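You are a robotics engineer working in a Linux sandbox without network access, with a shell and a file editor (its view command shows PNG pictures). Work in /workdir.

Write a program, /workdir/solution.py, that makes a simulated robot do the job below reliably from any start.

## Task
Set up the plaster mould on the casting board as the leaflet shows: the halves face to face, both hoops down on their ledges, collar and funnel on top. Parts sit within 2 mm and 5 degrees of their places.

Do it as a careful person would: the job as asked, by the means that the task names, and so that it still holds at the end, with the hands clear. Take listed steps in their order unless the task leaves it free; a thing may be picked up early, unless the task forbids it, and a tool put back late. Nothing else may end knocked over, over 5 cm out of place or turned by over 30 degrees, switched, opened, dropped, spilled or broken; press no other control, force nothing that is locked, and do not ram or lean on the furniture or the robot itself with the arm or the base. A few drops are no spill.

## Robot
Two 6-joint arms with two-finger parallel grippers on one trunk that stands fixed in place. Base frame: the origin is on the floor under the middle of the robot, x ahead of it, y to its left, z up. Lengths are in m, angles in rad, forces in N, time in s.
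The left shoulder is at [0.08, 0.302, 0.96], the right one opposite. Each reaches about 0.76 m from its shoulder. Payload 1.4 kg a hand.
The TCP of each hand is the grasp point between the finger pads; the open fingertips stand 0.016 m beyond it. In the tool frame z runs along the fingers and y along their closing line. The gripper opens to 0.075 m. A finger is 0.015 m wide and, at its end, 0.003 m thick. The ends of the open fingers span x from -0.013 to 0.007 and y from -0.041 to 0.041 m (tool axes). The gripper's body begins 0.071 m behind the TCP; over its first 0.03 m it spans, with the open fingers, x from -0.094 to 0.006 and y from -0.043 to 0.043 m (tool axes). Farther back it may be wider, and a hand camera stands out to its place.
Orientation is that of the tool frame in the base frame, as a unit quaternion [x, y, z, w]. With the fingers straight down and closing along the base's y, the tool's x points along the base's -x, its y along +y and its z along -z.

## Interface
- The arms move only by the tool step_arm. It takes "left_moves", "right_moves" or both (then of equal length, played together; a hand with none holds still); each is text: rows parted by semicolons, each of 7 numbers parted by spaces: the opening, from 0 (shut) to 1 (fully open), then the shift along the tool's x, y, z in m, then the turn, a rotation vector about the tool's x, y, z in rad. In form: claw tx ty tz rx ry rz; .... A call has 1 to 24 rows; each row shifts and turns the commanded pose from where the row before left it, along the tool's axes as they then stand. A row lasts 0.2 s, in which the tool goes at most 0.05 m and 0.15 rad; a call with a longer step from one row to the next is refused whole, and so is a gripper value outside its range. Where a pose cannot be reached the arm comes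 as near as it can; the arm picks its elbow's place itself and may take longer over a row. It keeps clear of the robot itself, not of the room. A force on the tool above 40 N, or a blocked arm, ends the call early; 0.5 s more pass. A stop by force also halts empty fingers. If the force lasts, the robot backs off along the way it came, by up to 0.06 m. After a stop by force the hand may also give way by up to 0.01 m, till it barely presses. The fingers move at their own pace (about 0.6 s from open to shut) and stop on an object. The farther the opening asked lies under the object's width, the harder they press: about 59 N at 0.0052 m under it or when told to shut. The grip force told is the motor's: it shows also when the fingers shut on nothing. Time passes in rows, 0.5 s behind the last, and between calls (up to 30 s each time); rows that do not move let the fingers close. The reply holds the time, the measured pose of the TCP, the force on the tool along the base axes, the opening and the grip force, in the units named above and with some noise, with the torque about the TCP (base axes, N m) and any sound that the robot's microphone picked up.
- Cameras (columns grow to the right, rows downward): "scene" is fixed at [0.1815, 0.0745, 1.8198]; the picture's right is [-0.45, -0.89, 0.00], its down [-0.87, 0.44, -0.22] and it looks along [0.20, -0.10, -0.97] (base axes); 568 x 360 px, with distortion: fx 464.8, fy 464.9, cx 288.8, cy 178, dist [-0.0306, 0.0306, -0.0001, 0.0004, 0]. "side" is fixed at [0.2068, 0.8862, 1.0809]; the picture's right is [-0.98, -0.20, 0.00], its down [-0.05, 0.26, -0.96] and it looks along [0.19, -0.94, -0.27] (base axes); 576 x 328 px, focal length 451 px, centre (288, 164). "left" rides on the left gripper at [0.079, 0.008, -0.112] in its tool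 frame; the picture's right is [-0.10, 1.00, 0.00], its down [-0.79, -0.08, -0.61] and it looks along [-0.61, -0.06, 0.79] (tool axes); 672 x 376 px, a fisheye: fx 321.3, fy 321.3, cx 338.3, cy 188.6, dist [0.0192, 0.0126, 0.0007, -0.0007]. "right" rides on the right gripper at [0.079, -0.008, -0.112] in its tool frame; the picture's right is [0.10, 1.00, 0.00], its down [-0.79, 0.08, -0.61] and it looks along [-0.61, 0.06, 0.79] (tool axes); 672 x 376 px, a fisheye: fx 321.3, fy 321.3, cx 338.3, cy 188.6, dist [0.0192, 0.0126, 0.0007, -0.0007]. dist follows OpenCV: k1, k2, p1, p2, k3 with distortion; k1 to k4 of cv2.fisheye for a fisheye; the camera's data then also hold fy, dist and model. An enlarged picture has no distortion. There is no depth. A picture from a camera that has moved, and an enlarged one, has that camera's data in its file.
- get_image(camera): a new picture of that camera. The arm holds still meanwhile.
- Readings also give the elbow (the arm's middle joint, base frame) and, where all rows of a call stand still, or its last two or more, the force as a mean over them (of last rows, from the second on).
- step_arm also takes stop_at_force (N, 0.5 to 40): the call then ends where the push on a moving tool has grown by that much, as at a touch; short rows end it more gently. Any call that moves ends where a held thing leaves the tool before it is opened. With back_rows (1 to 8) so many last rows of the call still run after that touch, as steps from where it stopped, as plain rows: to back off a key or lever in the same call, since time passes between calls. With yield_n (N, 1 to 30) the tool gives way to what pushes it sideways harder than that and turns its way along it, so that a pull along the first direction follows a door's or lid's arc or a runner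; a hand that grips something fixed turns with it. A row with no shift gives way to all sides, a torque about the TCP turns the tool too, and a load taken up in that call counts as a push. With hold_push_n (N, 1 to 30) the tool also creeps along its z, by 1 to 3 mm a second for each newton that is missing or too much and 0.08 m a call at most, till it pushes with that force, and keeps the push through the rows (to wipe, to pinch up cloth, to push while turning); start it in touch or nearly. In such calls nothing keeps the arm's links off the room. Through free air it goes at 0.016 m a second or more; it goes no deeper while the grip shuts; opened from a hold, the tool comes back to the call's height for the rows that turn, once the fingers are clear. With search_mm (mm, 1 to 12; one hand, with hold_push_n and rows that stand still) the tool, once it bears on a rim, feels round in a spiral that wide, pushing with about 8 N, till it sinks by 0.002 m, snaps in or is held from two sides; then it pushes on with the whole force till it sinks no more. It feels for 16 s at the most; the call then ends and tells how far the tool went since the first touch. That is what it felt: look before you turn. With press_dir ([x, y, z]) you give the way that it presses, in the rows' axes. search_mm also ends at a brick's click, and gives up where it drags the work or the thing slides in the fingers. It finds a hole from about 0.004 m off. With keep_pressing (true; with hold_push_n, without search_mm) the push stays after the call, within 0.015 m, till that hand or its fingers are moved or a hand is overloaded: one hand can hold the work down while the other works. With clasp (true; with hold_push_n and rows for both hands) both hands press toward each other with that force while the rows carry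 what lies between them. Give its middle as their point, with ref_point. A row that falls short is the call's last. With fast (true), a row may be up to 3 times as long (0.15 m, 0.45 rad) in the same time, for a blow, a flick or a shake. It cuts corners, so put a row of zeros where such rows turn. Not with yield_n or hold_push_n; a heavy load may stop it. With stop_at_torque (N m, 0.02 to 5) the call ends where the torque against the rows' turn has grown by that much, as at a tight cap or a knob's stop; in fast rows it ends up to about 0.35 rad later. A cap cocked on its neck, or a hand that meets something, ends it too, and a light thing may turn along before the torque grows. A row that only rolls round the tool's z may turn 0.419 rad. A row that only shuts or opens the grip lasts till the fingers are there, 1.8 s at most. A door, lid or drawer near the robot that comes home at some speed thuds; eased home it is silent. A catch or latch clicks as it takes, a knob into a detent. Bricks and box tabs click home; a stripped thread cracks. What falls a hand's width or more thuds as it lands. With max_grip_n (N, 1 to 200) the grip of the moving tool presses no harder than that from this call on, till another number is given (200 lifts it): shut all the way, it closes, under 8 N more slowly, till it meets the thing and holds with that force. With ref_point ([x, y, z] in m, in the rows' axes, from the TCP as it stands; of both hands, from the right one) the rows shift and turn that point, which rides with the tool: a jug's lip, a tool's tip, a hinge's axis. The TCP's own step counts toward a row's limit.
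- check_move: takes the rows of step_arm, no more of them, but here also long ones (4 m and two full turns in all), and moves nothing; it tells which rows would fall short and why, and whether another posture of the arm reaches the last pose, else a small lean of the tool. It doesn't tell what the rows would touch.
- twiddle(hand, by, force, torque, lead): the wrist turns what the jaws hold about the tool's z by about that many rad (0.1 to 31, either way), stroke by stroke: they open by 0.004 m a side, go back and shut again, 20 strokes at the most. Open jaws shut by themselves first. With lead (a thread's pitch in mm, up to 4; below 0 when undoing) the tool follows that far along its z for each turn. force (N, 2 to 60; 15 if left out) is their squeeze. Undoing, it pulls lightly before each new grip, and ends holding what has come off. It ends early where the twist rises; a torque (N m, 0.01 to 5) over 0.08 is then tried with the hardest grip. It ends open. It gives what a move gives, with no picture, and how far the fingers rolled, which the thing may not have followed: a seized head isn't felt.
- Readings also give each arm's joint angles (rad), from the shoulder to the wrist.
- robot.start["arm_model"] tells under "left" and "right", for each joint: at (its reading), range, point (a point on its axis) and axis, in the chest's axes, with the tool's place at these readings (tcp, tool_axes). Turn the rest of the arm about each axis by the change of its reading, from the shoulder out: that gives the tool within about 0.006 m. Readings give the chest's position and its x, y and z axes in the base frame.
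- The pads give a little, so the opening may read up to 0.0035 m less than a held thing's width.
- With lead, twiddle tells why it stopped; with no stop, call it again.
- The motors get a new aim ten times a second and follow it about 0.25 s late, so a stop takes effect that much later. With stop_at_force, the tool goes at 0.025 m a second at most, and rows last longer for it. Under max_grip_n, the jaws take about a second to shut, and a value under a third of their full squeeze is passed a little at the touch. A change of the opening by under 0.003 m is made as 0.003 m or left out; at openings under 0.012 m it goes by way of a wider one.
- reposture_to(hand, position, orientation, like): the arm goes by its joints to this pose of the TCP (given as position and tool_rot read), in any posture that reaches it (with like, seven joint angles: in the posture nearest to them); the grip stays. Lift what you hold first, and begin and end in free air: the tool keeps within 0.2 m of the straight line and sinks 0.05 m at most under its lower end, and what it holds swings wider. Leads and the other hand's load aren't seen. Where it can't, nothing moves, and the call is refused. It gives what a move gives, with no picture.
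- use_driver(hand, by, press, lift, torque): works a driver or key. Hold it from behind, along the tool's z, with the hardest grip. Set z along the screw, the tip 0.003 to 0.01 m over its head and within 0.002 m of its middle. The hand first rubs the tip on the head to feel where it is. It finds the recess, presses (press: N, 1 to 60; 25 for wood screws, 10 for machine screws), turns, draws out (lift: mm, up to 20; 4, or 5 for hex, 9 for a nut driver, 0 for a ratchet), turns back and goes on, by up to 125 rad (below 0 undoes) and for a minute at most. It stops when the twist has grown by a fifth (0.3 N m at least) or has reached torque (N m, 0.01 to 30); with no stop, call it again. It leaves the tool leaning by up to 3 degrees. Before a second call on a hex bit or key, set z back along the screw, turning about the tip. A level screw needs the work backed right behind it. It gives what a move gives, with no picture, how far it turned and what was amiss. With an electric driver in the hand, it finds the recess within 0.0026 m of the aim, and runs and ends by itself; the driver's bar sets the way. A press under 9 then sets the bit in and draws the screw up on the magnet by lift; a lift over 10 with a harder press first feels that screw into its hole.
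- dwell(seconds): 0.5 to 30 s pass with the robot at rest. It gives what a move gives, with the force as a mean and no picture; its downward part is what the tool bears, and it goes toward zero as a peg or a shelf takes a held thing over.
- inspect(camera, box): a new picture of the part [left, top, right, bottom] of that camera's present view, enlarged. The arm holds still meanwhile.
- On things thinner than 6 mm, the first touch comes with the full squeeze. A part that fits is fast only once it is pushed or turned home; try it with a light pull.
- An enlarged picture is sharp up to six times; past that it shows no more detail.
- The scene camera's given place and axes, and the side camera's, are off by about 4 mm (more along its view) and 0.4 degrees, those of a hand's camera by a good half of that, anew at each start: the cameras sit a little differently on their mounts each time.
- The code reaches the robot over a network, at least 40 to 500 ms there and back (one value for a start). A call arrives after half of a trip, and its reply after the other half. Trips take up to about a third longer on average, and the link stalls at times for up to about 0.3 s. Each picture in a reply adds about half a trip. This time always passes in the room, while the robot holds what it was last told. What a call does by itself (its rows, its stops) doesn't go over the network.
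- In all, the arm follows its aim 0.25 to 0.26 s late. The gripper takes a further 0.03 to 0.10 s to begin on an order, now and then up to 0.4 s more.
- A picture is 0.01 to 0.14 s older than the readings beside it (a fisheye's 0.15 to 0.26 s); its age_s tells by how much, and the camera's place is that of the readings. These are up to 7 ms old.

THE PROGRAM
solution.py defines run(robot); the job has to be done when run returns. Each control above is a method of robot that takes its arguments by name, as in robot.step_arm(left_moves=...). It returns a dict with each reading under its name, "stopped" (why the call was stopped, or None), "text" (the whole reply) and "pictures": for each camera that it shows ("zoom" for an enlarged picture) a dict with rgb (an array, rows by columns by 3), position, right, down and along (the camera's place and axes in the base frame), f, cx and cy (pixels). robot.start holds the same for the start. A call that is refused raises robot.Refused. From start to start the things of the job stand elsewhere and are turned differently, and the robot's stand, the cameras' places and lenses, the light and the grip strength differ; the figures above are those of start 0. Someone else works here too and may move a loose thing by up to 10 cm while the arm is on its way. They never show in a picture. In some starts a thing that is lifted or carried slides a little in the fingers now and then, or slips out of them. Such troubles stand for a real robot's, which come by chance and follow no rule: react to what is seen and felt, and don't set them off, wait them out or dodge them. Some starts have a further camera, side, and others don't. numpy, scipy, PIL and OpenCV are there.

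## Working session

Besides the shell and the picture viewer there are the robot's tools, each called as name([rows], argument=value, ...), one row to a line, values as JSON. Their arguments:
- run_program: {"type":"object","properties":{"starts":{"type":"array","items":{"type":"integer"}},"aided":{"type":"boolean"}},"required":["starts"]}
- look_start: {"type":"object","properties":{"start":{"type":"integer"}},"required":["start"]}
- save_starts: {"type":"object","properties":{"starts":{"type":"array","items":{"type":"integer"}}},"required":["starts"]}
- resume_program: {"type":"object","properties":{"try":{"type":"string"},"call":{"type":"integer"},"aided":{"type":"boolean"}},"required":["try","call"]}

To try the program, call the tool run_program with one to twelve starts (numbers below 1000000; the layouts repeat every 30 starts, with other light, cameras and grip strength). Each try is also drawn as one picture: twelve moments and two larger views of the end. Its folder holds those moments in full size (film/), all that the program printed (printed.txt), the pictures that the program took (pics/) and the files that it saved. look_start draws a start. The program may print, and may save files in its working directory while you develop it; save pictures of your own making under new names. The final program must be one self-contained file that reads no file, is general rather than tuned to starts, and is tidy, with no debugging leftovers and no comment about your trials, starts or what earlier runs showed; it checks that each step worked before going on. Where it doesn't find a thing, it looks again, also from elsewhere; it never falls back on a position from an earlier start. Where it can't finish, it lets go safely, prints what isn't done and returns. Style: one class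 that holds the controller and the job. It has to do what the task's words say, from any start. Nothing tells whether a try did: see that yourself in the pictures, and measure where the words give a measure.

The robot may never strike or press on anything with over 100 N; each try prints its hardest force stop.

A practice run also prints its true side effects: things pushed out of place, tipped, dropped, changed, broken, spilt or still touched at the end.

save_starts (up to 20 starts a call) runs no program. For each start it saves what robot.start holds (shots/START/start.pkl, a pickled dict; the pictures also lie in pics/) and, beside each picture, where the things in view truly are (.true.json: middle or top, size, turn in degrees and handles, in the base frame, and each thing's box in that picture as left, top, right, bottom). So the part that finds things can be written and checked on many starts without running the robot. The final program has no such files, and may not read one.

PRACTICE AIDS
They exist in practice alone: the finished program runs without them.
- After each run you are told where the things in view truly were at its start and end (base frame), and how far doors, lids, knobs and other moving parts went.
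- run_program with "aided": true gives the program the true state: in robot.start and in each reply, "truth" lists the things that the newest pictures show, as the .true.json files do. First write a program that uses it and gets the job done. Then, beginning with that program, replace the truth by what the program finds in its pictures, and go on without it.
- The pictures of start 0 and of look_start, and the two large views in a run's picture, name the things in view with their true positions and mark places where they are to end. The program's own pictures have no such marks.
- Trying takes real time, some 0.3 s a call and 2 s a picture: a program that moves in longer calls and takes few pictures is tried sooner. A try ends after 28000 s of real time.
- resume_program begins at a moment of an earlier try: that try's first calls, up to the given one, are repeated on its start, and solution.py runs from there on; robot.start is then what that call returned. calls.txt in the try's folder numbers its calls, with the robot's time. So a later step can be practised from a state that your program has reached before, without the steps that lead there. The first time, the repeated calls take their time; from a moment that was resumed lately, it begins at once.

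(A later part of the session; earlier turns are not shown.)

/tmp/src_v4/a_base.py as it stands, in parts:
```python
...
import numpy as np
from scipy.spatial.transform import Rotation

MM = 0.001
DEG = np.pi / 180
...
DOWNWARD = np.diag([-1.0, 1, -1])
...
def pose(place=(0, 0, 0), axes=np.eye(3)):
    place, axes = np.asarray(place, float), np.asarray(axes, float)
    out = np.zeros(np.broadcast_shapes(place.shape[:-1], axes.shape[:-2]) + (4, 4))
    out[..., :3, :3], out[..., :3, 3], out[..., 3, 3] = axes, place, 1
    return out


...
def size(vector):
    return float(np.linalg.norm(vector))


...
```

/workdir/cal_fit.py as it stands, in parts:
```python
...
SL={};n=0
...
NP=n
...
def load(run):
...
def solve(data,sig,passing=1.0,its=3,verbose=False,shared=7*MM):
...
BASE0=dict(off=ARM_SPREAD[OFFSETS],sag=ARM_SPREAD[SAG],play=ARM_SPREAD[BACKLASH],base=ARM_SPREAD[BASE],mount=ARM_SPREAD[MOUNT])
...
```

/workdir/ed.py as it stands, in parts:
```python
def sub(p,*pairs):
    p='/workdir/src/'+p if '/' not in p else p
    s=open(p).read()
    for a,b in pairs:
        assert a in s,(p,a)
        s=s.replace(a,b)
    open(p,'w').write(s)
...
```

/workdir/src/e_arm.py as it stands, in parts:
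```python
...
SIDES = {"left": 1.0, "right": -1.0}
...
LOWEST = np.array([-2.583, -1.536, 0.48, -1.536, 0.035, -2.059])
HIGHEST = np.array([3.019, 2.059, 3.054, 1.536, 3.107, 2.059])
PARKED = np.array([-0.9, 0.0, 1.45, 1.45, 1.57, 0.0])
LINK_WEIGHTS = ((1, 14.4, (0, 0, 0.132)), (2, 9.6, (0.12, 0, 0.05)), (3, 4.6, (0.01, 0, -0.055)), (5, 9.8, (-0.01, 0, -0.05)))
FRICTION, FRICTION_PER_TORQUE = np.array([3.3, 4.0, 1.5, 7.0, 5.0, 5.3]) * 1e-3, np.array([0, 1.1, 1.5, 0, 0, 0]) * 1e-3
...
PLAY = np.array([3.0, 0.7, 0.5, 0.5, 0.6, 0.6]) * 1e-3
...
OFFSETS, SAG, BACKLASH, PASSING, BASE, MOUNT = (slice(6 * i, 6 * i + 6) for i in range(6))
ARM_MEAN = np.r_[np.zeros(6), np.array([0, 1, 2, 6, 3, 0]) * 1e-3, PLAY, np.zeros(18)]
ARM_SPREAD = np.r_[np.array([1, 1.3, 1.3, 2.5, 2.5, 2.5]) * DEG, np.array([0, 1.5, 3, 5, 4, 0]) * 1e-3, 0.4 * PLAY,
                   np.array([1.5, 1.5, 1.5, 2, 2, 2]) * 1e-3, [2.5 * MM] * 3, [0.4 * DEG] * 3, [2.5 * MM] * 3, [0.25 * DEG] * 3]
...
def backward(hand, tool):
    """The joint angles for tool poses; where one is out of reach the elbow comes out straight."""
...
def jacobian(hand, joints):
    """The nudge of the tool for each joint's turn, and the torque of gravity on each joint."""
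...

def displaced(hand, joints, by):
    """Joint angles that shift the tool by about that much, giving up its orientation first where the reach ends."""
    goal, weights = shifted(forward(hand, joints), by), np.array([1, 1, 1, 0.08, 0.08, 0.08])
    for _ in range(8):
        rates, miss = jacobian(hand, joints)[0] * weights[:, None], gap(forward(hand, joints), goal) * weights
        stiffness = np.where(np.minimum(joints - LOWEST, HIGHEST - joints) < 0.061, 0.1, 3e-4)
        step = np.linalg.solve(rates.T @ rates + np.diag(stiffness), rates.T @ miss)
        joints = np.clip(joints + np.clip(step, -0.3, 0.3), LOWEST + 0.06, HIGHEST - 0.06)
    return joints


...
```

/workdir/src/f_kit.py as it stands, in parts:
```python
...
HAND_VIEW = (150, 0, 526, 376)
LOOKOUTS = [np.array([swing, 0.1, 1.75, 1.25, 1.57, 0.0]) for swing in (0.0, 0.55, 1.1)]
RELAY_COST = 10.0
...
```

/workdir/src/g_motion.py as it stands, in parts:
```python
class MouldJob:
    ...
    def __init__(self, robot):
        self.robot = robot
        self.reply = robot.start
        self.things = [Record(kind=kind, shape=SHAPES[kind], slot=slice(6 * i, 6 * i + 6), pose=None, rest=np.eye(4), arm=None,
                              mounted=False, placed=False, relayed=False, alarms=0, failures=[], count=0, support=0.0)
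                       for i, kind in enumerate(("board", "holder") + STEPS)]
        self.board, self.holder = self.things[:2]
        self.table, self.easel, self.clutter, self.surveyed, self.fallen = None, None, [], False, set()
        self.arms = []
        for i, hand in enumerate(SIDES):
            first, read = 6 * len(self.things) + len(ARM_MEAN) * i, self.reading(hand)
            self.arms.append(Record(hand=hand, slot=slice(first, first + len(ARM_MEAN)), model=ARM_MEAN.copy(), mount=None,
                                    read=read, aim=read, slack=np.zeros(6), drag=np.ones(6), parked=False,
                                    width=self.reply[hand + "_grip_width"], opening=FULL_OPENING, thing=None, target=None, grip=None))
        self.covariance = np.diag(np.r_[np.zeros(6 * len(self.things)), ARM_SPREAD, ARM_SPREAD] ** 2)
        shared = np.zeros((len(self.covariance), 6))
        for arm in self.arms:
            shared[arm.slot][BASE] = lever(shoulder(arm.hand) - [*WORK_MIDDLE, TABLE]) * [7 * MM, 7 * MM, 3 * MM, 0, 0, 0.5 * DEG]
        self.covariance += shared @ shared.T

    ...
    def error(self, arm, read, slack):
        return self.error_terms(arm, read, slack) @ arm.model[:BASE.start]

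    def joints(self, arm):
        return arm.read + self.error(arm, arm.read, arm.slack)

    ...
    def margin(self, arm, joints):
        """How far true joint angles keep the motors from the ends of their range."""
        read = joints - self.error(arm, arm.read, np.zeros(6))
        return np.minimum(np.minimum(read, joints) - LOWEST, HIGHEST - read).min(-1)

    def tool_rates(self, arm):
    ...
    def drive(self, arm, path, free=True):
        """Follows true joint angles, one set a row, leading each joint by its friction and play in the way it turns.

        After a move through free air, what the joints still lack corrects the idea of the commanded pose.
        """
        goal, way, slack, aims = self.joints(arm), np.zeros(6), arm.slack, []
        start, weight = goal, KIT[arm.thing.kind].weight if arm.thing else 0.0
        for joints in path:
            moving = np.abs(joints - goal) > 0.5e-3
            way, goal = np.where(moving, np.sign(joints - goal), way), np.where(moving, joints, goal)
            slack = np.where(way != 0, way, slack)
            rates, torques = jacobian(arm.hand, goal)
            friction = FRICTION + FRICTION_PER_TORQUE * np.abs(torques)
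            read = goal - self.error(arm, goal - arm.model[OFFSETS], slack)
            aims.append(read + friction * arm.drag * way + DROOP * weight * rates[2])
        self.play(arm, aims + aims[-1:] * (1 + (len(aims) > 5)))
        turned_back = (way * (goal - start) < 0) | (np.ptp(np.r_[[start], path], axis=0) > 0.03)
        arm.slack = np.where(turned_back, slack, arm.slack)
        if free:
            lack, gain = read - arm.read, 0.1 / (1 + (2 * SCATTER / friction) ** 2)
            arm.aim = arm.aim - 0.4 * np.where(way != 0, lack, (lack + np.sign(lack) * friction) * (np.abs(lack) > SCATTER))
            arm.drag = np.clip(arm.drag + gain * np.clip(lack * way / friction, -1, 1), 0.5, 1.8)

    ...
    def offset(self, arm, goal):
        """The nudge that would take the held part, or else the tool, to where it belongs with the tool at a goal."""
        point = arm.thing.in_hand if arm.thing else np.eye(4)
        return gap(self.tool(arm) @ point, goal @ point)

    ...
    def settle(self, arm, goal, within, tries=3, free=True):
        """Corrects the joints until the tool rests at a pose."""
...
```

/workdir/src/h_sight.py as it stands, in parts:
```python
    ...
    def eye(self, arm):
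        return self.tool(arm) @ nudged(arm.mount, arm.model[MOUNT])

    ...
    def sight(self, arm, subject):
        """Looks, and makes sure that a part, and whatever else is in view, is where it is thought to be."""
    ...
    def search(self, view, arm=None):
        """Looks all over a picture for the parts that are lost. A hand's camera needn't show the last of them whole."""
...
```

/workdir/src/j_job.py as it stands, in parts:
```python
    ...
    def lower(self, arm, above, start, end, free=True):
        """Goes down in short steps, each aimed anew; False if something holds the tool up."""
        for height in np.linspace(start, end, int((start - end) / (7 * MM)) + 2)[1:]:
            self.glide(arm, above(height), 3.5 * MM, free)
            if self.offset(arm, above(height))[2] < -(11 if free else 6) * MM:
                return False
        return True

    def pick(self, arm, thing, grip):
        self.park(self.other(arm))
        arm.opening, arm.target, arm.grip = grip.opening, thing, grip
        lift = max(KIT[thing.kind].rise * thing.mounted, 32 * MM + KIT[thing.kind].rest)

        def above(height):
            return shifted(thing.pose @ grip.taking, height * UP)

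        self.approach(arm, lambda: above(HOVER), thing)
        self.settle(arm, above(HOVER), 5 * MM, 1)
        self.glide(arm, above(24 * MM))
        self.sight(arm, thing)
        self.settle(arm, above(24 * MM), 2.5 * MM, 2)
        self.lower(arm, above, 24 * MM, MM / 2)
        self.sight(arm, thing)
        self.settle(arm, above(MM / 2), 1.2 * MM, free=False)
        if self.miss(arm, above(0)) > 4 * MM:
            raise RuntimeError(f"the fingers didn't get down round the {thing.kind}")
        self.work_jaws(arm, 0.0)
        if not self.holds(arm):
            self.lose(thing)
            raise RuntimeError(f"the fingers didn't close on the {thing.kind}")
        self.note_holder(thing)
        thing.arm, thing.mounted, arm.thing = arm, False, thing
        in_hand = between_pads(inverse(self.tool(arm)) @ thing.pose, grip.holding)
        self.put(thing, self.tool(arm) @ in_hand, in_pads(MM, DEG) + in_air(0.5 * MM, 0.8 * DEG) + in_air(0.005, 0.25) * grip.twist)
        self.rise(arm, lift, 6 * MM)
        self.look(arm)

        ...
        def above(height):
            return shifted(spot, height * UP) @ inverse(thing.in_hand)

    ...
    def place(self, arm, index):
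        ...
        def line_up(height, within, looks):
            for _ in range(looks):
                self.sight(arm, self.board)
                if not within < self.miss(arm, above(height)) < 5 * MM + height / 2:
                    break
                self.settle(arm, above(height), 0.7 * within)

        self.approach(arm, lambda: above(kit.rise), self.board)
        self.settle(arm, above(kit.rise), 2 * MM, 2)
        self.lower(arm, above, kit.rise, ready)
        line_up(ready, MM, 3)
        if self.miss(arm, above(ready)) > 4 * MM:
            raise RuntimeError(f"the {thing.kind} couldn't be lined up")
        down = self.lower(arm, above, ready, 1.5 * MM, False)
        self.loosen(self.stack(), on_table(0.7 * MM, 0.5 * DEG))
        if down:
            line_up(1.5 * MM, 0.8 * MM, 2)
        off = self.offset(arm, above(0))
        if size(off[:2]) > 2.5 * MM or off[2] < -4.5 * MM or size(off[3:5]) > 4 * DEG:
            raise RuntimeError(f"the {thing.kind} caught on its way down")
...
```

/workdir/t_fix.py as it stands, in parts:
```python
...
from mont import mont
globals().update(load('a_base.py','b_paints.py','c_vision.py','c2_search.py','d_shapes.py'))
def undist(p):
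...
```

```bash
cd /workdir && cat /tmp/lag.py; cat exp/probe.py; cat cal_fit.py | head -80
```

```text
import pickle,numpy as np,glob
np.set_printoptions(suppress=True,linewidth=220,precision=3)
R=[]
for f in sorted(glob.glob('runs/0[123]*/lags.pkl')):
    try: L=pickle.load(open(f,'rb'))
    except Exception: continue
    for l in L:
        if l['free']: R.append((f[5:16],l['t'],l['hand'],l['path'][-1],l['now'],l['read'],len(l['path']),l['held']))
G=np.array([r[3] for r in R]);N=np.array([r[4] for r in R]);D=np.array([r[5] for r in R]);E=G-N
print(len(R))
GR=G-(N-D)
print("rows: wanted elbow (read); cols: wanted wrist (read); count / 90% |lack| mrad of any of joints 1..3")
eb=[0.4,0.55,0.6,0.65,0.7,0.8,1.0,1.5,3.2];wb=[-2,0.5,1.0,1.2,1.3,1.35,1.4,1.45,1.5,1.6]
print("      "+" ".join(f"{w:9.2f}" for w in wb[:-1]))
for a,b in zip(eb,eb[1:]):
    row=[]
    for c,d in zip(wb,wb[1:]):
        m=(GR[:,2]>=a)&(GR[:,2]<b)&(GR[:,3]>=c)&(GR[:,3]<d)
        row.append(f"{m.sum():5d}/{np.percentile(np.abs(E[m,1:4]).max(1),90)*1e3:3.0f}" if m.any() else " "*9)
    print(f"{a:5.2f} "+" ".join(row))
big=np.flatnonzero(np.abs(E).max(1)>0.04)
for i in big:
    if R[i][0]!='030_start73': print(R[i][0],f"{R[i][1]:.0f}",R[i][2],R[i][6],R[i][7],"want",GR[i],"lack",E[i])
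print("----")
for i in np.argsort(-G[:,3]):
    if G[i,3]>1.37 and G[i,2]<1.2 and R[i][0]!='030_start73': print(R[i][0],f"{R[i][1]:.0f}",R[i][2][0],R[i][6],"true want",G[i,1:],"off %.3f"%(N-D)[i,3],"lack",E[i,1:4],"sum %.3f"%E[i,1:4].sum())
print("----")
m=(G[:,3]>1.44)&(G[:,2]>1.2)
off=(N-D)[:,3]
for a,b in zip(np.arange(-.12,.12,.03),np.arange(-.09,.15,.03)):
    k=m&(off>=a)&(off<b)
    if k.any(): print(f"{a:.2f}",k.sum(),np.percentile(E[k,3],[10,50,90]))


def run(robot):
    job = MouldJob(robot)
    arm = job.arms[0]
    np.set_printoptions(suppress=True, linewidth=200, precision=3)
    print(robot.start["text"][:1200])
    cmd = [None]

    def show(tag, r):
        job.take_readings(r)
        extra = [l for l in r["text"].split("\n") if l.strip() and not l.startswith(("t:", "left_", "right_", "chest", "right j", "stops"))]
        print(tag, arm.read, "F", r["left_wrist_force"], "T", r["left_torque"], extra)

    def step(q0, q1):
        s = gap(np.eye(4), inverse(forward("left", q0)) @ forward("left", q1))
        return " ".join(f"{v:.6f}" for v in (0, *s))
    show("rest", robot.dwell(seconds=2))
    q = arm.read.copy()
    for d in ((0, 0, 0.05), (0, 0, 0.05), (0, 0, 0.05), (0, 0, -0.1), (0, 0, -0.1), (0, 0, 0.1), (-0.1, 0.1, 0), (-0.1, 0.1, 0), (0, 0, 0.05), (0, 0, 0.05)):
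        q1 = q + np.r_[0, d, 0, 0]
        text = step(q, q1) + "; 0 0 0 0 0 0 0; 0 0 0 0 0 0 0"
        print("   check:", robot.check_move(left_moves=text)["text"][:300].replace("\n", " | "))
        show(f"{d} want {q1[1:4]}", robot.step_arm(left_moves=text, max_grip_n=35))
        show("   later", robot.dwell(seconds=2))
        q = q1
import sys,pickle,glob
sys.path.insert(0,'/tmp')
from sol_v4 import *
np.set_printoptions(suppress=True,linewidth=220,precision=1,sign=' ')
UN=np.array([MM]*3+[DEG]*3)
BL=dict(off=6,sag=6,play=6,base=6,mount=6,rs=3,rw=3,ts=3,tw=3,ln=2,gain=6,rt=3,k=3)
SL={};n=0
for k,v in BL.items(): SL[k]=slice(n,n+v);n+=v
NP=n
MEAN=np.zeros(NP);MEAN[SL['sag']]=ARM_MEAN[SAG];MEAN[SL['play']]=PLAY
NOM=np.array([0.3,0.7,1.3,0.8,1.57,0])
def toolpose(o,p):
    h=o['hand'];rd=o['read']
    q=rd+p[SL['off']]+p[SL['sag']]*o['tau']-p[SL['play']]*o['slack']+p[SL['gain']]*(rd-NOM)
    F=links(h,q);T=F[-1].copy();S=F[0][:3,:3]
    T[:3,3]+=S@p[SL['ts']]+F[3][:3,:3]@p[SL['tw']]+F[1][:3,2]*p[SL['ln']][0]+F[2][:3,0]*p[SL['ln']][1]
    T=nudged(T,np.r_[0,0,0,S@p[SL['rs']]+p[SL['rw']]+T[:3,:3]@p[SL['rt']]])
    return nudged(pose(shoulder(h)),p[SL['base']])@pose(-shoulder(h))@T
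def eyepose(o,p): return toolpose(o,p)@nudged(o['mount'],p[SL['mount']])
def load(run):
    D=pickle.load(open(f'cal/{run}.pkl','rb'));cur={};E=[]
    for o in D:
        o['J'],o['tau']=jacobian(o['hand'],o['read'])
        for i in o['holding']: cur.pop(i,None)
        o['ms']=[m for m in o['ms'] if m['placed'] or not m['mounted']]
        for m in o['ms']:
            if m['id'] not in cur or size(gap(E[cur[m['id']]],m['est'])[:3])>7*MM: cur[m['id']]=len(E);E.append(m['est'])
            m['e']=cur[m['id']]
    return [o for o in D if o['ms']],E
def solve(data,sig,passing=1.0,its=3,verbose=False,shared=7*MM):
    D,E=data;N=2*NP+3*len(E);x=np.r_[MEAN,MEAN,np.zeros(3*len(E))];x0=x.copy()
    s=np.zeros(NP)
    for k,v in sig.items(): s[SL[k]]=v
    P=np.diag(np.r_[s,s,np.tile([3*MM,3*MM,2*DEG],len(E))]**2)
    sh=np.zeros((N,6))
    for i,h in enumerate(SIDES): sh[i*NP:][SL['base']]=lever(shoulder(h)-[*WORK_MIDDLE,TABLE])*[shared,shared,3*MM,0,0,0.5*DEG]
    P+=sh@sh.T;on=np.flatnonzero(s)
    for it in range(its):
        H=np.zeros((N,N));g=np.zeros(N);chi=0;ld=0;chis=[]
        for o in D:
            a=(o['hand']=='right')*NP;p=x[a:a+NP];eye=eyepose(o,p)
            if it<2 or 'Je' not in o:
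                o['Je']=np.zeros((6,NP))
                for i in on:
                    d=p.copy();d[i]+=1e-5;o['Je'][:,i]=gap(eye,eyepose(o,d))/1e-5
            R=[];A=[];C=[];Q=[];tool=toolpose(o,p)
            for m in o['ms']:
                b=2*NP+3*m['e'];T=nudged(E[m['e']],np.r_[x[b:b+2],0,0,0,x[b+2]]);M=eye@m['rel']
                row=np.zeros((6,N));row[:,a:a+NP]=lever(M[:3,3]-eye[:3,3])@o['Je'];row[[0,1,5],[b,b+1,b+2]]=-1
                R.append(gap(T,M));A.append(row);Q.append(lever(M[:3,3]-tool[:3,3])@o['J']*ARM_SPREAD[PASSING]*passing)
                C.append(inverse(m['info']+np.eye(6)*1e-3)+np.diag((2*PICTURE_NOISE)**2))
            R=np.concatenate(R);A=np.concatenate(A);Q=np.concatenate(Q);S=Q@Q.T
            for i,c in enumerate(C): S[6*i:6*i+6,6*i:6*i+6]+=c
            W=inverse(S);H+=A.T@W@A;g+=A.T@W@R;c=R@W@R;chi+=c;chis.append(c);ld+=np.linalg.slogdet(S)[1];o['r']=R
        K=inverse(np.eye(N)+P@H)
        dx=x-x0;x=x0+K@P@(H@dx-g)
    on2=np.flatnonzero(P.diagonal());d=(x-x0)[on2]
    total=chi+d@np.linalg.solve(P[np.ix_(on2,on2)],d)+np.linalg.slogdet(np.eye(N)+P@H)[1]+ld
    return total,chi,x
BASE0=dict(off=ARM_SPREAD[OFFSETS],sag=ARM_SPREAD[SAG],play=ARM_SPREAD[BACKLASH],base=ARM_SPREAD[BASE],mount=ARM_SPREAD[MOUNT])
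if __name__=='__main__':
    models={'M0':{},'wide base':dict(base=[10*MM,4*MM,4*MM,.5*DEG,.8*DEG,.5*DEG]),'rs':dict(rs=2.5*DEG),'rw':dict(rw=2.5*DEG),'ts':dict(ts=10*MM),'tw':dict(tw=10*MM),'ln':dict(ln=8*MM),'gain':dict(gain=0.03)}
    for run in sys.argv[1:]:
        data=load(run);out=[]
        for name,m in models.items():
            t,c,x=solve(data,{**BASE0,**m})
            if name=='M0': t0=t;out.append(f"chi {c:.0f}/{sum(6*len(o['ms']) for o in data[0])}")
            else: out.append(f"{name} {t-t0:.0f}")
        print(run,' | '.join(out),flush=True)
```

```bash
cd /workdir && python3 - <<'E'
import pickle,glob,numpy as np
np.set_printoptions(suppress=True,precision=3,linewidth=200)
rows=[]
for f in sorted(glob.glob('runs/0[123]*/lags.pkl')):
    try: L=pickle.load(open(f,'rb'))
    except Exception as e: continue
    for l in L:
        if 'now' not in l: continue
        g=l['path'][-1]
        if g[2]<1.0 and g[3]>1.3:
            rows.append((f.split('/')[1],l['hand'],g,l['now'],l['read']))
import collections
by=collections.defaultdict(list)
for r in rows: by[(r[0],r[1])].append(r)
for k,v in by.items():
    g=np.array([r[2] for r in v]);n=np.array([r[3] for r in v]);rd=np.array([r[4] for r in v])
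    lack=g-n
    i=np.argmax(g[:,3]-0.33*g[:,2])
    print(k,len(v),'worst corner goal',g[i,1:5],'read',rd[i,1:5],'lack',lack[i,3].round(3),'maxlack',lack[:,3].max().round(3))
E
```

```text
('015_start14', 'right') 4 worst corner goal [0.942 0.54  1.348 1.615] read [0.916 0.51  1.344 1.644] lack -0.008 maxlack 0.013
('015_start14', 'left') 1 worst corner goal [0.896 0.819 1.31  1.839] read [0.897 0.808 1.353 1.888] lack -0.007 maxlack -0.007
('016_start43', 'left') 75 worst corner goal [1.015 0.623 1.499 1.469] read [0.997 0.611 1.351 1.438] lack 0.054 maxlack 0.054
('016_start44', 'left') 1 worst corner goal [0.89  0.827 1.301 1.838] read [0.875 0.843 1.328 1.887] lack 0.005 maxlack 0.005
('016_start46', 'right') 2 worst corner goal [0.992 0.54  1.337 1.774] read [0.997 0.562 1.398 1.746] lack 0.005 maxlack 0.005
('016_start46', 'left') 13 worst corner goal [0.838 0.54  1.47  1.611] read [0.825 0.542 1.407 1.569] lack 0.005 maxlack 0.013
('016_start49', 'right') 2 worst corner goal [0.922 0.709 1.316 1.747] read [0.97  0.623 1.443 1.693] lack -0.145 maxlack -0.087
('016_start50', 'left') 1 worst corner goal [0.697 0.944 1.406 1.346] read [0.698 0.906 1.382 1.395] lack -0.02 maxlack -0.02
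('016_start51', 'left') 1 worst corner goal [0.969 0.54  1.343 1.257] read [0.96  0.522 1.42  1.262] lack -0.022 maxlack -0.022
('016_start52', 'left') 2 worst corner goal [0.972 0.641 1.476 1.569] read [0.951 0.653 1.469 1.557] lack 0.007 maxlack 0.007
('020_start46', 'right') 1 worst corner goal [1.012 0.598 1.301 1.769] read [1.028 0.592 1.36  1.742] lack 0.011 maxlack 0.011
('021_start51', 'left') 1 worst corner goal [0.917 0.628 1.343 1.233] read [0.916 0.616 1.407 1.238] lack -0.006 maxlack -0.006
('021_start52', 'left') 3 worst corner goal [0.972 0.642 1.476 1.569] read [0.943 0.667 1.466 1.557] lack 0.009 maxlack 0.009
('021_start76', 'right') 1 worst corner goal [0.987 0.54  1.358 1.782] read [1.026 0.503 1.451 1.748] lack -0.023 maxlack -0.023
('022_start36', 'left') 1 worst corner goal [0.907 0.787 1.307 1.293] read [0.907 0.791 1.297 1.279] lack 0.002 maxlack 0.002
('023_start55', 'left') 5 worst corner goal [1.046 0.757 1.339 1.571] read [1.044 0.735 1.337 1.57 ] lack 0.001 maxlack 0.001
('023_start59', 'right') 3 worst corner goal [0.964 0.812 1.433 1.873] read [0.954 0.806 1.454 1.883] lack 0.002 maxlack 0.002
('023_start59', 'left') 1 worst corner goal [1.198 0.624 1.311 1.462] read [1.194 0.614 1.335 1.478] lack -0.005 maxlack -0.005
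('023_start60', 'left') 1 worst corner goal [1.131 0.714 1.3   1.363] read [1.102 0.737 1.299 1.333] lack 0.011 maxlack 0.011
('030_start71', 'right') 1 worst corner goal [0.82  0.895 1.321 1.392] read [0.803 0.887 1.351 1.391] lack 0.004 maxlack 0.004
('030_start73', 'left') 50 worst corner goal [1.031 0.594 1.512 1.47 ] read [1.012 0.611 1.34  1.438] lack 0.08 maxlack 0.093
('030_start78', 'left') 5 worst corner goal [1.136 0.728 1.396 0.955] read [1.111 0.777 1.422 0.96 ] lack 0.032 maxlack 0.032
('030_start80', 'left') 4 worst corner goal [0.812 0.973 1.363 1.575] read [0.798 0.969 1.328 1.58 ] lack -0.005 maxlack 0.01
('030_start82', 'left') 1 worst corner goal [0.982 0.615 1.448 1.614] read [0.974 0.599 1.449 1.612] lack -0.002 maxlack -0.002
```

```bash
cd /workdir && python3 /tmp/lag.py | sed -n 1,50p | cut -c1-200
```

```text
7104
rows: wanted elbow (read); cols: wanted wrist (read); count / 90% |lack| mrad of any of joints 1..3
          -2.00      0.50      1.00      1.20      1.30      1.35      1.40      1.45      1.50
 0.40              16/ 44    10/ 48     6/ 68     4/ 30     8/ 41     7/ 28                    
 0.55               3/ 21    21/ 52    10/ 33     3/101     9/ 93     5/ 76                    
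 0.60     3/ 37    19/ 37    27/ 33     6/ 13     4/ 15    12/ 32     7/ 79     2/ 34          
 0.65     4/ 27    33/ 28    31/ 28    10/ 21    10/ 51    20/ 32                              
 0.70    64/ 22   163/ 23   113/ 20    75/ 33    21/ 34    10/ 25     1/ 13     1/ 46          
 0.80    64/ 18   505/ 17   422/ 16   182/ 20    23/ 20     6/ 29               1/  4          
 1.00   114/ 22  1600/ 12   747/ 12    70/ 12    11/ 11    33/ 28   224/ 16    65/ 22    42/ 33
 1.50   779/ 12  1140/ 11    64/ 10   240/ 12    33/ 16     1/  9                              
016_start43 459 left 17 red want [0.151 0.984 0.658 1.399 1.439 1.763] lack [-0.001 -0.008  0.01   0.045 -0.003 -0.002]
016_start43 461 left 2 red want [0.153 0.992 0.638 1.405 1.436 1.768] lack [-0.001 -0.005  0.027  0.054 -0.002 -0.002]
016_start43 463 left 3 red want [0.147 0.991 0.638 1.405 1.436 1.766] lack [ 0.    -0.004  0.001  0.042 -0.     0.   ]
016_start43 466 left 3 red want [0.149 0.971 0.731 1.332 1.436 1.767] lack [ 0.     0.003 -0.009 -0.045  0.     0.   ]
016_start46 150 right 6 None want [0.67  1.037 0.555 1.396 1.745 0.677] lack [-0.    -0.04   0.075 -0.035 -0.    -0.   ]
016_start46 273 left 8 half want [0.593 0.983 0.537 1.299 1.678 0.474] lack [-0.001 -0.024  0.057 -0.085  0.021 -0.001]
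016_start46 275 left 3 half want [0.593 0.944 0.538 1.354 1.656 0.473] lack [-0.    -0.032  0.044 -0.05   0.025  0.003]
016_start48 81 left 2 foot want [ 0.16   1.218  0.591  1.049  1.024 -0.987] lack [-0.002 -0.022  0.052 -0.033 -0.01  -0.001]
016_start48 89 left 2 foot want [ 0.141  1.216  0.69   0.943  0.961 -0.993] lack [-0.002 -0.018  0.041 -0.028 -0.006  0.001]
016_start48 152 left 8 half want [ 0.102  1.037  0.541  1.228  0.918 -0.995] lack [-0.     0.028 -0.051  0.025 -0.006 -0.003]
016_start48 172 left 25 half want [ 0.103  1.042  0.644  1.153  0.918 -1.014] lack [-0.    -0.006  0.045 -0.02  -0.005 -0.002]
016_start48 174 left 2 half want [ 0.089  1.058  0.599  1.165  0.893 -1.022] lack [-0.    -0.031  0.054 -0.034 -0.006  0.003]
016_start48 541 left 7 half want [ 0.172  1.055  0.545  0.985  0.811 -0.79 ] lack [ 0.001  0.033 -0.045  0.019 -0.006  0.004]
016_start48 589 left 7 half want [ 0.169  1.057  0.545  0.978  0.804 -0.79 ] lack [ 0.001  0.029 -0.04   0.015 -0.008  0.004]
016_start48 632 left 35 half want [ 0.18   1.145  0.518  0.976  0.826 -0.839] lack [-0.     0.029 -0.043  0.01  -0.013 -0.003]
016_start48 634 left 5 half want [ 0.18   1.05   0.546  0.992  0.845 -0.805] lack [ 0.001 -0.032  0.068 -0.048 -0.013  0.004]
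016_start48 656 left 1 half want [ 0.194  1.     0.547  0.984  0.88  -0.781] lack [ 0.     0.016 -0.043  0.012 -0.008 -0.002]
016_start49 194 right 7 half want [0.761 0.886 0.974 1.1   1.719 0.772] lack [ 0.006  0.002  0.001  0.057 -0.049  0.011]
016_start49 196 right 3 half want [0.763 0.885 0.974 1.1   1.719 0.773] lack [ 0.006  0.002  0.001  0.057 -0.047  0.009]
016_start49 198 right 3 half want [0.765 0.884 0.975 1.1   1.719 0.773] lack [ 0.006  0.003 -0.002  0.058 -0.048  0.009]
016_start49 201 right 8 half want [0.76  0.903 0.701 1.299 1.767 0.763] lack [-0.009 -0.066  0.078 -0.145  0.074 -0.001]
016_start49 202 right 3 half want [0.746 0.94  0.724 1.296 1.717 0.757] lack [-0.013 -0.052  0.058 -0.087  0.08  -0.   ]
016_start49 207 right 12 half want [0.881 0.541 1.493 0.594 2.083 0.782] lack [-0.009  0.003  0.02  -0.081  0.062 -0.03 ]
016_start49 209 right 3 half want [0.875 0.543 1.493 0.594 2.084 0.782] lack [-0.004 -0.001  0.013 -0.054  0.035 -0.02 ]
016_start50 160 left 8 half want [ 0.454  0.647  1.154  1.188  1.328 -1.112] lack [ 0.002 -0.004 -0.003 -0.03  -0.062 -0.001]
016_start50 167 left 26 half want [-0.903 -0.018  1.454  1.407  1.574  0.044] lack [ 0.     0.04   0.058 -0.052 -0.046 -0.007]
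016_start50 175 left 25 half want [ 0.474  0.681  0.946  1.362  1.348 -1.096] lack [-0.    -0.017  0.041 -0.02  -0.047 -0.006]
016_start51 164 left 7 half want [ 0.346  0.701  1.502  0.407  0.801 -0.758] lack [ 0.014  0.006  0.008 -0.061 -0.033 -0.002]
016_start51 166 left 2 half want [ 0.347  0.702  1.502  0.407  0.801 -0.76 ] lack [ 0.014  0.005  0.006 -0.058 -0.031  0.001]
016_start51 178 left 29 half want [-0.903 -0.008  1.46   1.508  1.572  0.039] lack [ 0.013 -0.016 -0.06   0.057  0.04   0.03 ]
016_start51 188 left 28 half want [ 0.467  0.926  0.583  1.311  1.114 -0.792] lack [-0.002  0.025 -0.043  0.038  0.006  0.01 ]
016_start52 177 left 6 half want [ 0.51   1.227  0.716  0.257  1.062 -0.307] lack [ 0.    -0.013  0.019 -0.04  -0.001  0.001]
016_start52 252 left 29 None want [-0.896 -0.016  1.447  1.478  1.58   0.013] lack [ 0.026  0.028 -0.047  0.029  0.023  0.015]
020_start46 487 right 31 None want [-0.934  0.011  1.453  1.518  1.541 -0.044] lack [ 0.017  0.036 -0.062  0.027  0.021  0.004]
021_start48 90 left 2 foot want [ 0.158  1.228  0.573  1.06   1.026 -0.983] lack [-0.001 -0.023  0.062 -0.034 -0.011 -0.002]
021_start48 94 left 2 foot want [ 0.164  1.233  0.63   0.999  1.026 -0.983] lack [ 0.    -0.014  0.04  -0.019  0.002  0.001]
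021_start48 172 left 8 half want [ 0.14   1.079  0.545  1.056  0.842 -0.905] lack [ 0.    -0.03   0.035 -0.046 -0.019  0.006]
021_start48 266 left 6 None want [ 0.106  1.073  0.548  1.198  0.935 -1.001] lack [-0.    -0.041  0.063 -0.024  0.006  0.001]
021_start51 309 left 25 blue want [ 0.432  0.884  0.838  1.248  1.226 -0.89 ] lack [-0.002  0.011 -0.051  0.014 -0.005  0.002]
```

```bash
cd /workdir && python3 - <<'E'
import re,glob,numpy as np,collections
S=collections.defaultdict(list)
for f in sorted(glob.glob('runs/02[3-9]*/log.txt')+glob.glob('runs/030*/log.txt')):
    last=None
    for l in open(f):
        if 'settle' in l:
            m=re.search(r'\[\s*([-\d.]+)\s+([-\d.]+)\s+([-\d.]+)',l[10:]); last=np.hypot(float(m[1]),float(m[2])) if m else None
        m=re.search(r'lower (\d+)->(-?\d+) (.*)',l)
        if m:
            st=[tuple(map(float,x)) for x in re.findall(r'\(([-\d.]+) ([-\d.]+) ([-\d.]+)\)',m[3])]
            if st: S[(int(m[1]),int(m[2]))].append((max(np.hypot(a,b) for a,b,c in st),last or 0,f[5:16]))
for k,v in sorted(S.items()):
    a=np.array([x[0] for x in v if x[2]!='030_start73']);b=np.array([x[1] for x in v if x[2]!='030_start73'])
    if len(a): print(k,len(a),'side',np.percentile(a,[50,90,99,100]).round(1),'before',np.percentile(b,[50,90,99,100]).round(1),[ (round(x[0]),x[2]) for x in v if x[0]>5.5])
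E
```

```text
(4, -2) 36 side [0.8 1.7 4.2 4.6] before [0.7 1.3 1.5 1.5] []
(10, 2) 137 side [1.  2.6 5.1 6.5] before [0.6 1.8 4.5 5.9] [(6, '026_start65'), (6, '030_start79')]
(18, -2) 16 side [0.9 1.9 2.  2.1] before [0.7 1.  1.2 1.2] []
(18, 2) 36 side [1.2 2.3 3.3 3.4] before [0.6 1.8 2.8 3.2] []
(24, 0) 282 side [1.4 2.5 3.7 4.2] before [1.  2.  2.3 2.5] []
(30, 4) 36 side [2.1 3.9 5.3 5.8] before [0.7 1.4 7.3 9.7] [(6, '028_start56')]
(30, 10) 31 side [1.4 2.3 2.6 2.6] before [1.4 1.8 2.  2. ] []
(30, 18) 16 side [1.1 2.4 3.  3.1] before [0.7 1.  1.2 1.2] []
(32, 2) 30 side [0.8 1.5 2.3 2.4] before [0.6 1.4 2.8 3.1] []
(32, 10) 34 side [1.9 3.3 3.6 3.7] before [1.2 1.9 4.9 6.1] []
(32, 18) 36 side [1.2 2.1 2.7 3. ] before [1.5 2.1 3.  3.2] []
(38, 2) 35 side [0.8 1.7 3.2 3.9] before [0.6 1.3 1.8 1.8] []
(40, 10) 78 side [ 2.   3.8  7.1 10.3] before [1.2 2.9 7.  9.7] [(6, '026_start58'), (10, '026_start58'), (18, '030_start73'), (19, '030_start73'), (12, '030_start73')]
(46, 32) 30 side [1.2 1.8 2.  2.1] before [1.1 1.6 2.8 3.1] []
(78, 38) 35 side [1.6 2.4 3.3 3.6] before [0.9 1.6 1.8 1.8] [(14, '030_start73')]
```

```bash
cd /workdir && python3 - <<'E'
import re,glob,numpy as np
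np.set_printoptions(suppress=True,precision=2,linewidth=200)
R={}
for f in sorted(glob.glob('runs/02[0-9]*/log.txt')+glob.glob('runs/030*/log.txt')):
    s=int(re.search(r'start(\d+)',f)[1]); txt=open(f).read()
    for h in ('left','right'):
        m=re.search(h+r' offsets \[(.*?)\] base \[(.*?)\] mount \[(.*?)\]',txt)
        n=len(re.findall(r'PLAN \w+ '+h,txt))
        if m and n>=2: R[(s%30,h,s)]=(np.array(m[1].split(),float),np.array(m[2].split(),float),n)
for h in ('left','right'):
    O=np.array([v[0] for k,v in R.items() if k[1]==h]);B=np.array([v[1] for k,v in R.items() if k[1]==h])
    print(h,len(O),'off mean',O.mean(0),'sd',O.std(0));print('   base mean',B.mean(0),'sd',B.std(0))
    print(np.corrcoef(np.c_[O,B].T).round(1))
E
```

```text
left 29 off mean [ 0.09  0.02  0.15 -0.01  0.19  0.98] sd [0.57 0.4  0.33 2.21 1.11 2.18]
   base mean [-0.8   1.61 -0.66  0.03 -0.71 -0.02] sd [10.17  5.16  1.3   0.12  0.29  0.58]
[[ 1.  -0.3 -0.1 -0.6 -0.  -0.1 -0.5  0.1  0.   0.2 -0.3  0.8]
 [-0.3  1.  -0.3  0.3  0.2 -0.2  0.3 -0.3  0.2 -0.3 -0.5 -0.2]
 [-0.1 -0.3  1.  -0.3 -0.3  0.1 -0.1 -0.   0.5  0.5 -0.2  0.1]
 [-0.6  0.3 -0.3  1.   0.4  0.1  0.8 -0.2 -0.4 -0.4  0.4 -0.7]
 [-0.   0.2 -0.3  0.4  1.   0.4  0.3 -0.2 -0.2 -0.6  0.1 -0.5]
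 [-0.1 -0.2  0.1  0.1  0.4  1.   0.1  0.4 -0.  -0.3  0.1 -0.3]
 [-0.5  0.3 -0.1  0.8  0.3  0.1  1.  -0.2 -0.1 -0.3  0.4 -0.6]
 [ 0.1 -0.3 -0.  -0.2 -0.2  0.4 -0.2  1.   0.2  0.   0.1  0.1]
 [ 0.   0.2  0.5 -0.4 -0.2 -0.  -0.1  0.2  1.   0.3 -0.3  0.2]
 [ 0.2 -0.3  0.5 -0.4 -0.6 -0.3 -0.3  0.   0.3  1.  -0.1  0.5]
 [-0.3 -0.5 -0.2  0.4  0.1  0.1  0.4  0.1 -0.3 -0.1  1.  -0.4]
 [ 0.8 -0.2  0.1 -0.7 -0.5 -0.3 -0.6  0.1  0.2  0.5 -0.4  1. ]]
right 19 off mean [-0.01  0.29  0.1   0.16  0.09 -0.45] sd [0.94 0.64 0.47 2.68 1.16 2.1 ]
   base mean [ 1.85  0.97 -0.4  -0.02 -0.83 -0.01] sd [11.54  4.93  1.95  0.15  0.34  0.56]
[[ 1.  -0.8  0.2 -0.8  0.7  0.5 -0.8 -0.2  0.1 -0.4  0.4 -0.9]
 [-0.8  1.  -0.3  0.9 -0.6 -0.5  0.8  0.3 -0.3  0.4 -0.7  0.7]
 [ 0.2 -0.3  1.  -0.6  0.  -0.1 -0.3  0.3  0.8 -0.  -0.3 -0.2]
 [-0.8  0.9 -0.6  1.  -0.4 -0.4  0.8  0.1 -0.6  0.4 -0.3  0.7]
 [ 0.7 -0.6  0.  -0.4  1.   0.4 -0.4 -0.1  0.   0.1  0.6 -0.4]
 [ 0.5 -0.5 -0.1 -0.4  0.4  1.  -0.5  0.  -0.3 -0.1  0.2 -0.6]
 [-0.8  0.8 -0.3  0.8 -0.4 -0.5  1.   0.2 -0.2  0.5 -0.4  0.7]
 [-0.2  0.3  0.3  0.1 -0.1  0.   0.2  1.   0.3  0.1 -0.5  0.2]
 [ 0.1 -0.3  0.8 -0.6  0.  -0.3 -0.2  0.3  1.  -0.1 -0.1 -0.1]
 [-0.4  0.4 -0.   0.4  0.1 -0.1  0.5  0.1 -0.1  1.  -0.2  0.6]
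 [ 0.4 -0.7 -0.3 -0.3  0.6  0.2 -0.4 -0.5 -0.1 -0.2  1.  -0.2]
 [-0.9  0.7 -0.2  0.7 -0.4 -0.6  0.7  0.2 -0.1  0.6 -0.2  1. ]]
```

```bash
cd /workdir && ls cal && cat > cal_fit2.py <<'E'
import re
src=open('cal_fit.py').read().split("if __name__")[0]
src=src.replace("def solve(data,sig,passing=1.0,its=3,verbose=False,shared=7*MM):","def solve(data,sig,passing=1.0,its=3,verbose=False,shared=7*MM,ref=None,share=1.0,pitch=0.0):")
src=src.replace("x0=x.copy()","x[SL['base']][4]=x[NP:][SL['base']][4]=pitch;x0=x.copy()")
src=src.replace("    sh=np.zeros((N,6))","""    if ref is not None:
        A=np.eye(N)
        for i,h in enumerate(SIDES):
            q=backward(h,pose([ref[0],ref[1] if len(ref)>3 else ref[1]*SIDES[h],ref[2]],DOWNWARD))
            A[i*NP:,i*NP:][SL['base'],SL['off']][:3]=-share*jacobian(h,q)[0][:3]
        P=A@P@A.T
    sh=np.zeros((N,6))""")
exec(src)
if __name__=='__main__':
    tot={}
    models={'M0':{},'pitch':dict(pitch=-.7*DEG),'start':dict(ref=(.3,.33,1.0),pitch=-.7*DEG),'ahead':dict(ref=(.45,.3,.8),pitch=-.7*DEG),'half':dict(ref=(.43,.15,.8),pitch=-.7*DEG),'mid':dict(ref=(.43,0,.8),pitch=-.7*DEG),'work':dict(ref=(.43,.07,.8,1),pitch=-.7*DEG)}
    for run in sys.argv[1:]:
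        data=load(run);out=[]
        for name,m in models.items():
            t,c,x=solve(data,BASE0,**m)
            if name=='M0': t0=t;out.append(f"chi {c:.0f}/{sum(6*len(o['ms']) for o in data[0])}")
            else: out.append(f"{name} {t-t0:.0f}");tot[name]=tot.get(name,0)+t-t0
        print(run,' | '.join(out),flush=True)
    print(tot)
E
OMP_NUM_THREADS=1 timeout 560 python3 cal_fit2.py $(ls cal | sed 's/.pkl//' | head -12)
```

```text
029_start70.pkl
030_start73.pkl
030_start74.pkl
030_start77.pkl
030_start78.pkl
030_start80.pkl
030_start81.pkl
029_start70 chi 214/1266 | pitch -1 | start -8 | ahead -6 | half -3 | mid 5 | work 8
030_start73 chi 276/768 | pitch -6 | start -14 | ahead -14 | half -7 | mid 2 | work 1
030_start74 chi 165/1188 | pitch -11 | start -19 | ahead -17 | half -18 | mid -18 | work -18
030_start77 chi 171/1182 | pitch -1 | start -29 | ahead -30 | half -32 | mid -32 | work -31
030_start78 chi 286/1398 | pitch -6 | start -34 | ahead -35 | half -34 | mid -30 | work -31
030_start80 chi 144/1116 | pitch -3 | start -13 | ahead -13 | half -12 | mid -10 | work -11
030_start81 chi 166/948 | pitch -7 | start -20 | ahead -20 | half -20 | mid -18 | work -18
{'pitch': np.float64(-34.464827386067554), 'start': np.float64(-137.91489843000818), 'ahead': np.float64(-134.62386491311918), 'half': np.float64(-126.77617111066866), 'mid': np.float64(-100.74678868394949), 'work': np.float64(-99.93652945915346)}
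```

```bash
cd /workdir && cp -r src /tmp/src_v5 && python3 - <<'E'
from ed import *
sub('e_arm.py',
("""ARM_MEAN = np.r_[np.zeros(6), np.array([0, 1, 2, 6, 3, 0]) * 1e-3, PLAY, np.zeros(18)]""",
 """ARM_MEAN = np.r_[np.zeros(6), np.array([0, 1, 2, 6, 3, 0]) * 1e-3, PLAY, np.zeros(10), -0.6 * DEG, np.zeros(7)]"""),
("""PARKED = np.array([-0.9, 0.0, 1.45, 1.45, 1.57, 0.0])
""","""WRIST_STOP, WRIST_STOP_PER_ELBOW = 1.22, 0.33
PARKED = np.array([-0.9, 0.0, 1.45, 1.45, 1.57, 0.0])
AHEAD = np.array([0.0, 0.1, 1.75, 1.25, 1.57, 0.0])
"""),
("""def displaced(hand""",'''def arm_prior(hand):
    """The covariance of an arm's model: joint offsets turn the tool, but ahead of the shoulder they hardly shift it."""
    spread = np.diag(ARM_SPREAD)
    spread[BASE, OFFSETS][:3] = -jacobian(hand, AHEAD)[0][:3] * ARM_SPREAD[OFFSETS]
    return spread @ spread.T


def displaced(hand'''))
sub('f_kit.py',("""LOOKOUTS = [np.array([swing, 0.1, 1.75, 1.25, 1.57, 0.0]) for swing in (0.0, 0.55, 1.1)]""",
"""LOOKOUTS = [np.r_[swing, AHEAD[1:]] for swing in (0.0, 0.55, 1.1)]"""))
sub('g_motion.py',
("""        self.covariance = np.diag(np.r_[np.zeros(6 * len(self.things)), ARM_SPREAD, ARM_SPREAD] ** 2)
""","""        self.covariance = block_diag(np.zeros((6 * len(self.things),) * 2), *(arm_prior(hand) for hand in SIDES))
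"""),
('''        """How far true joint angles keep the motors from the ends of their range."""
        read = joints - self.error(arm, arm.read, np.zeros(6))
        return np.minimum(np.minimum(read, joints) - LOWEST, HIGHEST - read).min(-1)
''','''        """How far true joint angles keep from the ends of their range; the wrist bends less when the arm is stretched."""
        read = joints - self.error(arm, arm.read, np.zeros(6))
        wrist = WRIST_STOP + WRIST_STOP_PER_ELBOW * joints[..., 2] - joints[..., 3]
        return np.minimum(np.minimum(np.minimum(read, joints) - LOWEST, HIGHEST - read).min(-1), wrist)
'''),
("""lack, gain = read - arm.read, 0.1""","""lack, gain = np.clip(read - arm.read, -0.04, 0.04), 0.1"""))
sub('a_base.py',("from scipy.spatial","from scipy.linalg import block_diag\nfrom scipy.spatial"))
sub('j_job.py',
('''False if something holds the tool up."""''','''False if the tool strays or something holds it up."""'''),
("""            if self.offset(arm, above(height))[2] < -(11 if free else 6) * MM:
""","""            off = self.offset(arm, above(height))
            if off[2] < -(11 if free else 6) * MM or free and size(off[:2]) > 6 * MM:
"""),
("""        self.lower(arm, above, 24 * MM, MM / 2)
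        self.sight(arm, thing)
        self.settle(arm, above(MM / 2), 1.2 * MM, free=False)
""","""        down = self.lower(arm, above, 24 * MM, MM / 2)
        self.sight(arm, thing)
        if down:
            self.settle(arm, above(MM / 2), 1.2 * MM, free=False)
"""),
("""        self.settle(arm, above(kit.rise), 2 * MM, 2)
        self.lower(arm, above, kit.rise, ready)
        line_up(ready, MM, 3)
""","""        self.settle(arm, above(kit.rise), 2 * MM)
        if self.lower(arm, above, kit.rise, ready):
            line_up(ready, MM, 3)
"""))
E
python3 build.py final && (OMP_NUM_THREADS=1 python3 t_plan.py $(seq 0 14) > /tmp/plan_a.txt & OMP_NUM_THREADS=1 python3 t_plan.py $(seq 15 29) > /tmp/plan_b.txt; wait) ; cat /tmp/plan_a.txt /tmp/plan_b.txt
```

```text
1847 lines
0 foo L1/6 hal L2/18 hal>R20/24x hal L1/6 blu L1/6 red L2/12 col L1/18 fun L1/18 4s
1 foo>L15/-12 foo L1/12 hal L4/18 hal>R20/54 hal L3/18 blu L1/12 red L1/18 col>R14/24 col L1/18 fun L1/24 5s
2 foo L1/12 CLEAR red l17 [0.475, 0.3] hal L2/24 hal>L15/36 hal L1/12 blu L1/12 red L1/12 col L2/18 fun L1/18 5s
3 foo R2/24 hal R2/24 hal>R14/30 hal R1/12 blu L3/36 red L4/42 col R1/18 fun R1/24 3s
4 foo R2/30 hal R4/36 hal R2/30 blu L3/36 red L3/36 col R3/36 fun L2/36 3s
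5 foo R3/30 hal R5/36 hal>R22/42x hal R2/30 blu>L14/6 blu R3/36 red>L18/42 red R3/36 col R3/36 fun R3/42 3s
6 foo>L46/54s15 foo L1/18 hal L2/24 hal L7/60 blu L1/18 red L2/24 col R3/36 fun L1/24 4s
7 foo L1/18 hal R4/18 hal>R23/42x hal R4/30 blu L1/18 red L2/24 col R2/24 fun R1/24 3s
8 foo L1/12 hal L4/36 hal>R13/18 hal L1/18 blu L1/18 red>L17/24w red L2/18 col L3/30 fun L1/24 4s
9 foo L1/12 hal R2/18 hal L3/42 blu L1/12 red L1/18 col R1/12 fun R1/18 3s
10 foo L1/6 hal R3/24 hal R1/24 blu R4/42 red>L13/6 red R2/24 col R2/24 fun L1/24 4s
11 foo R1/6 hal R2/18 hal>R13/24 hal R1/12 blu L1/18 red L2/18 col R2/12 fun R1/18 5s
12 foo L1/12 hal R9/30x hal>R15/30 hal L1/12 blu L1/12 red L1/18 col L2/24 fun L1/24 4s
13 foo L2/-6 hal L14/30x hal>R30/36x hal L10/-36 blu L5/42 red>L21/24w red L5/48 col L7/48 fun L2/30 3s
14 foo L1/12 hal R2/24 hal R2/24 blu L1/18 red L1/18 col R2/24 fun R1/24 4s
15 foo L3/-12 hal R2/18 hal R1/12 blu R3/30 red L5/48 col R1/18 fun R1/18 4s
16 foo L1/18 hal R4/18 hal>R16/18 hal R4/30 blu L1/18 red L2/24 col R2/24 fun R1/24 3s
17 foo L1/12 hal R1/12 hal L4/42 blu L1/6 red L1/12 col L1/12 fun L1/18 3s
18 foo L4/36 hal L6/42 hal L3/36 blu>L19/18w blu L4/42 red L4/42 col L6/42 fun L2/36 3s
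19 foo L1/6 hal R4/18 hal R6/42 blu L1/12 red L2/24 col R1/18 fun L1/18 3s
20 foo L1/12 hal L2/-0 hal R3/36 blu L1/12 red L1/12 col R4/42 fun L1/18 3s
21 foo L1/12 hal L2/24 hal R9/54 blu L1/18 red L2/18 col R6/48 fun L1/24 3s
22 foo>L23/36 foo L7/48 hal L10/42 hal>L27/60 hal L9/60 blu L4/42 red L5/48 col>R17/18 col L5/48 fun L4/48 3s
23 foo L1/12 hal R2/12 hal>R13/12 hal L1/18 blu L1/18 red L2/18 col R1/12 fun R1/18 5s
24 foo R2/18 hal R2/18 hal R1/18 blu R1/18 red L3/30 col R1/18 fun R1/24 4s
25 foo L2/-0 hal R1/12 hal R1/18 blu L1/6 red>R16/12w red R1/12 col R1/6 fun R1/18 5s
26 foo L1/18 hal L4/18 hal>R22/24x hal L4/30 blu L3/18 red>L17/18w red L2/24 col R4/42 fun L2/30 3s
27 foo L1/12 hal R2/18 hal>R13/18 hal R1/12 blu R1/18 red L1/18 col L1/18 fun L1/24 5s
28 foo R2/24 hal R4/30 hal>R15/30 hal R2/24 blu L4/42 red L5/48 col R3/36 fun R1/24 3s
29 foo L1/12 hal R2/12 hal L10/54 blu L1/6 red L3/-6 col R1/18 fun R1/24 3s
```

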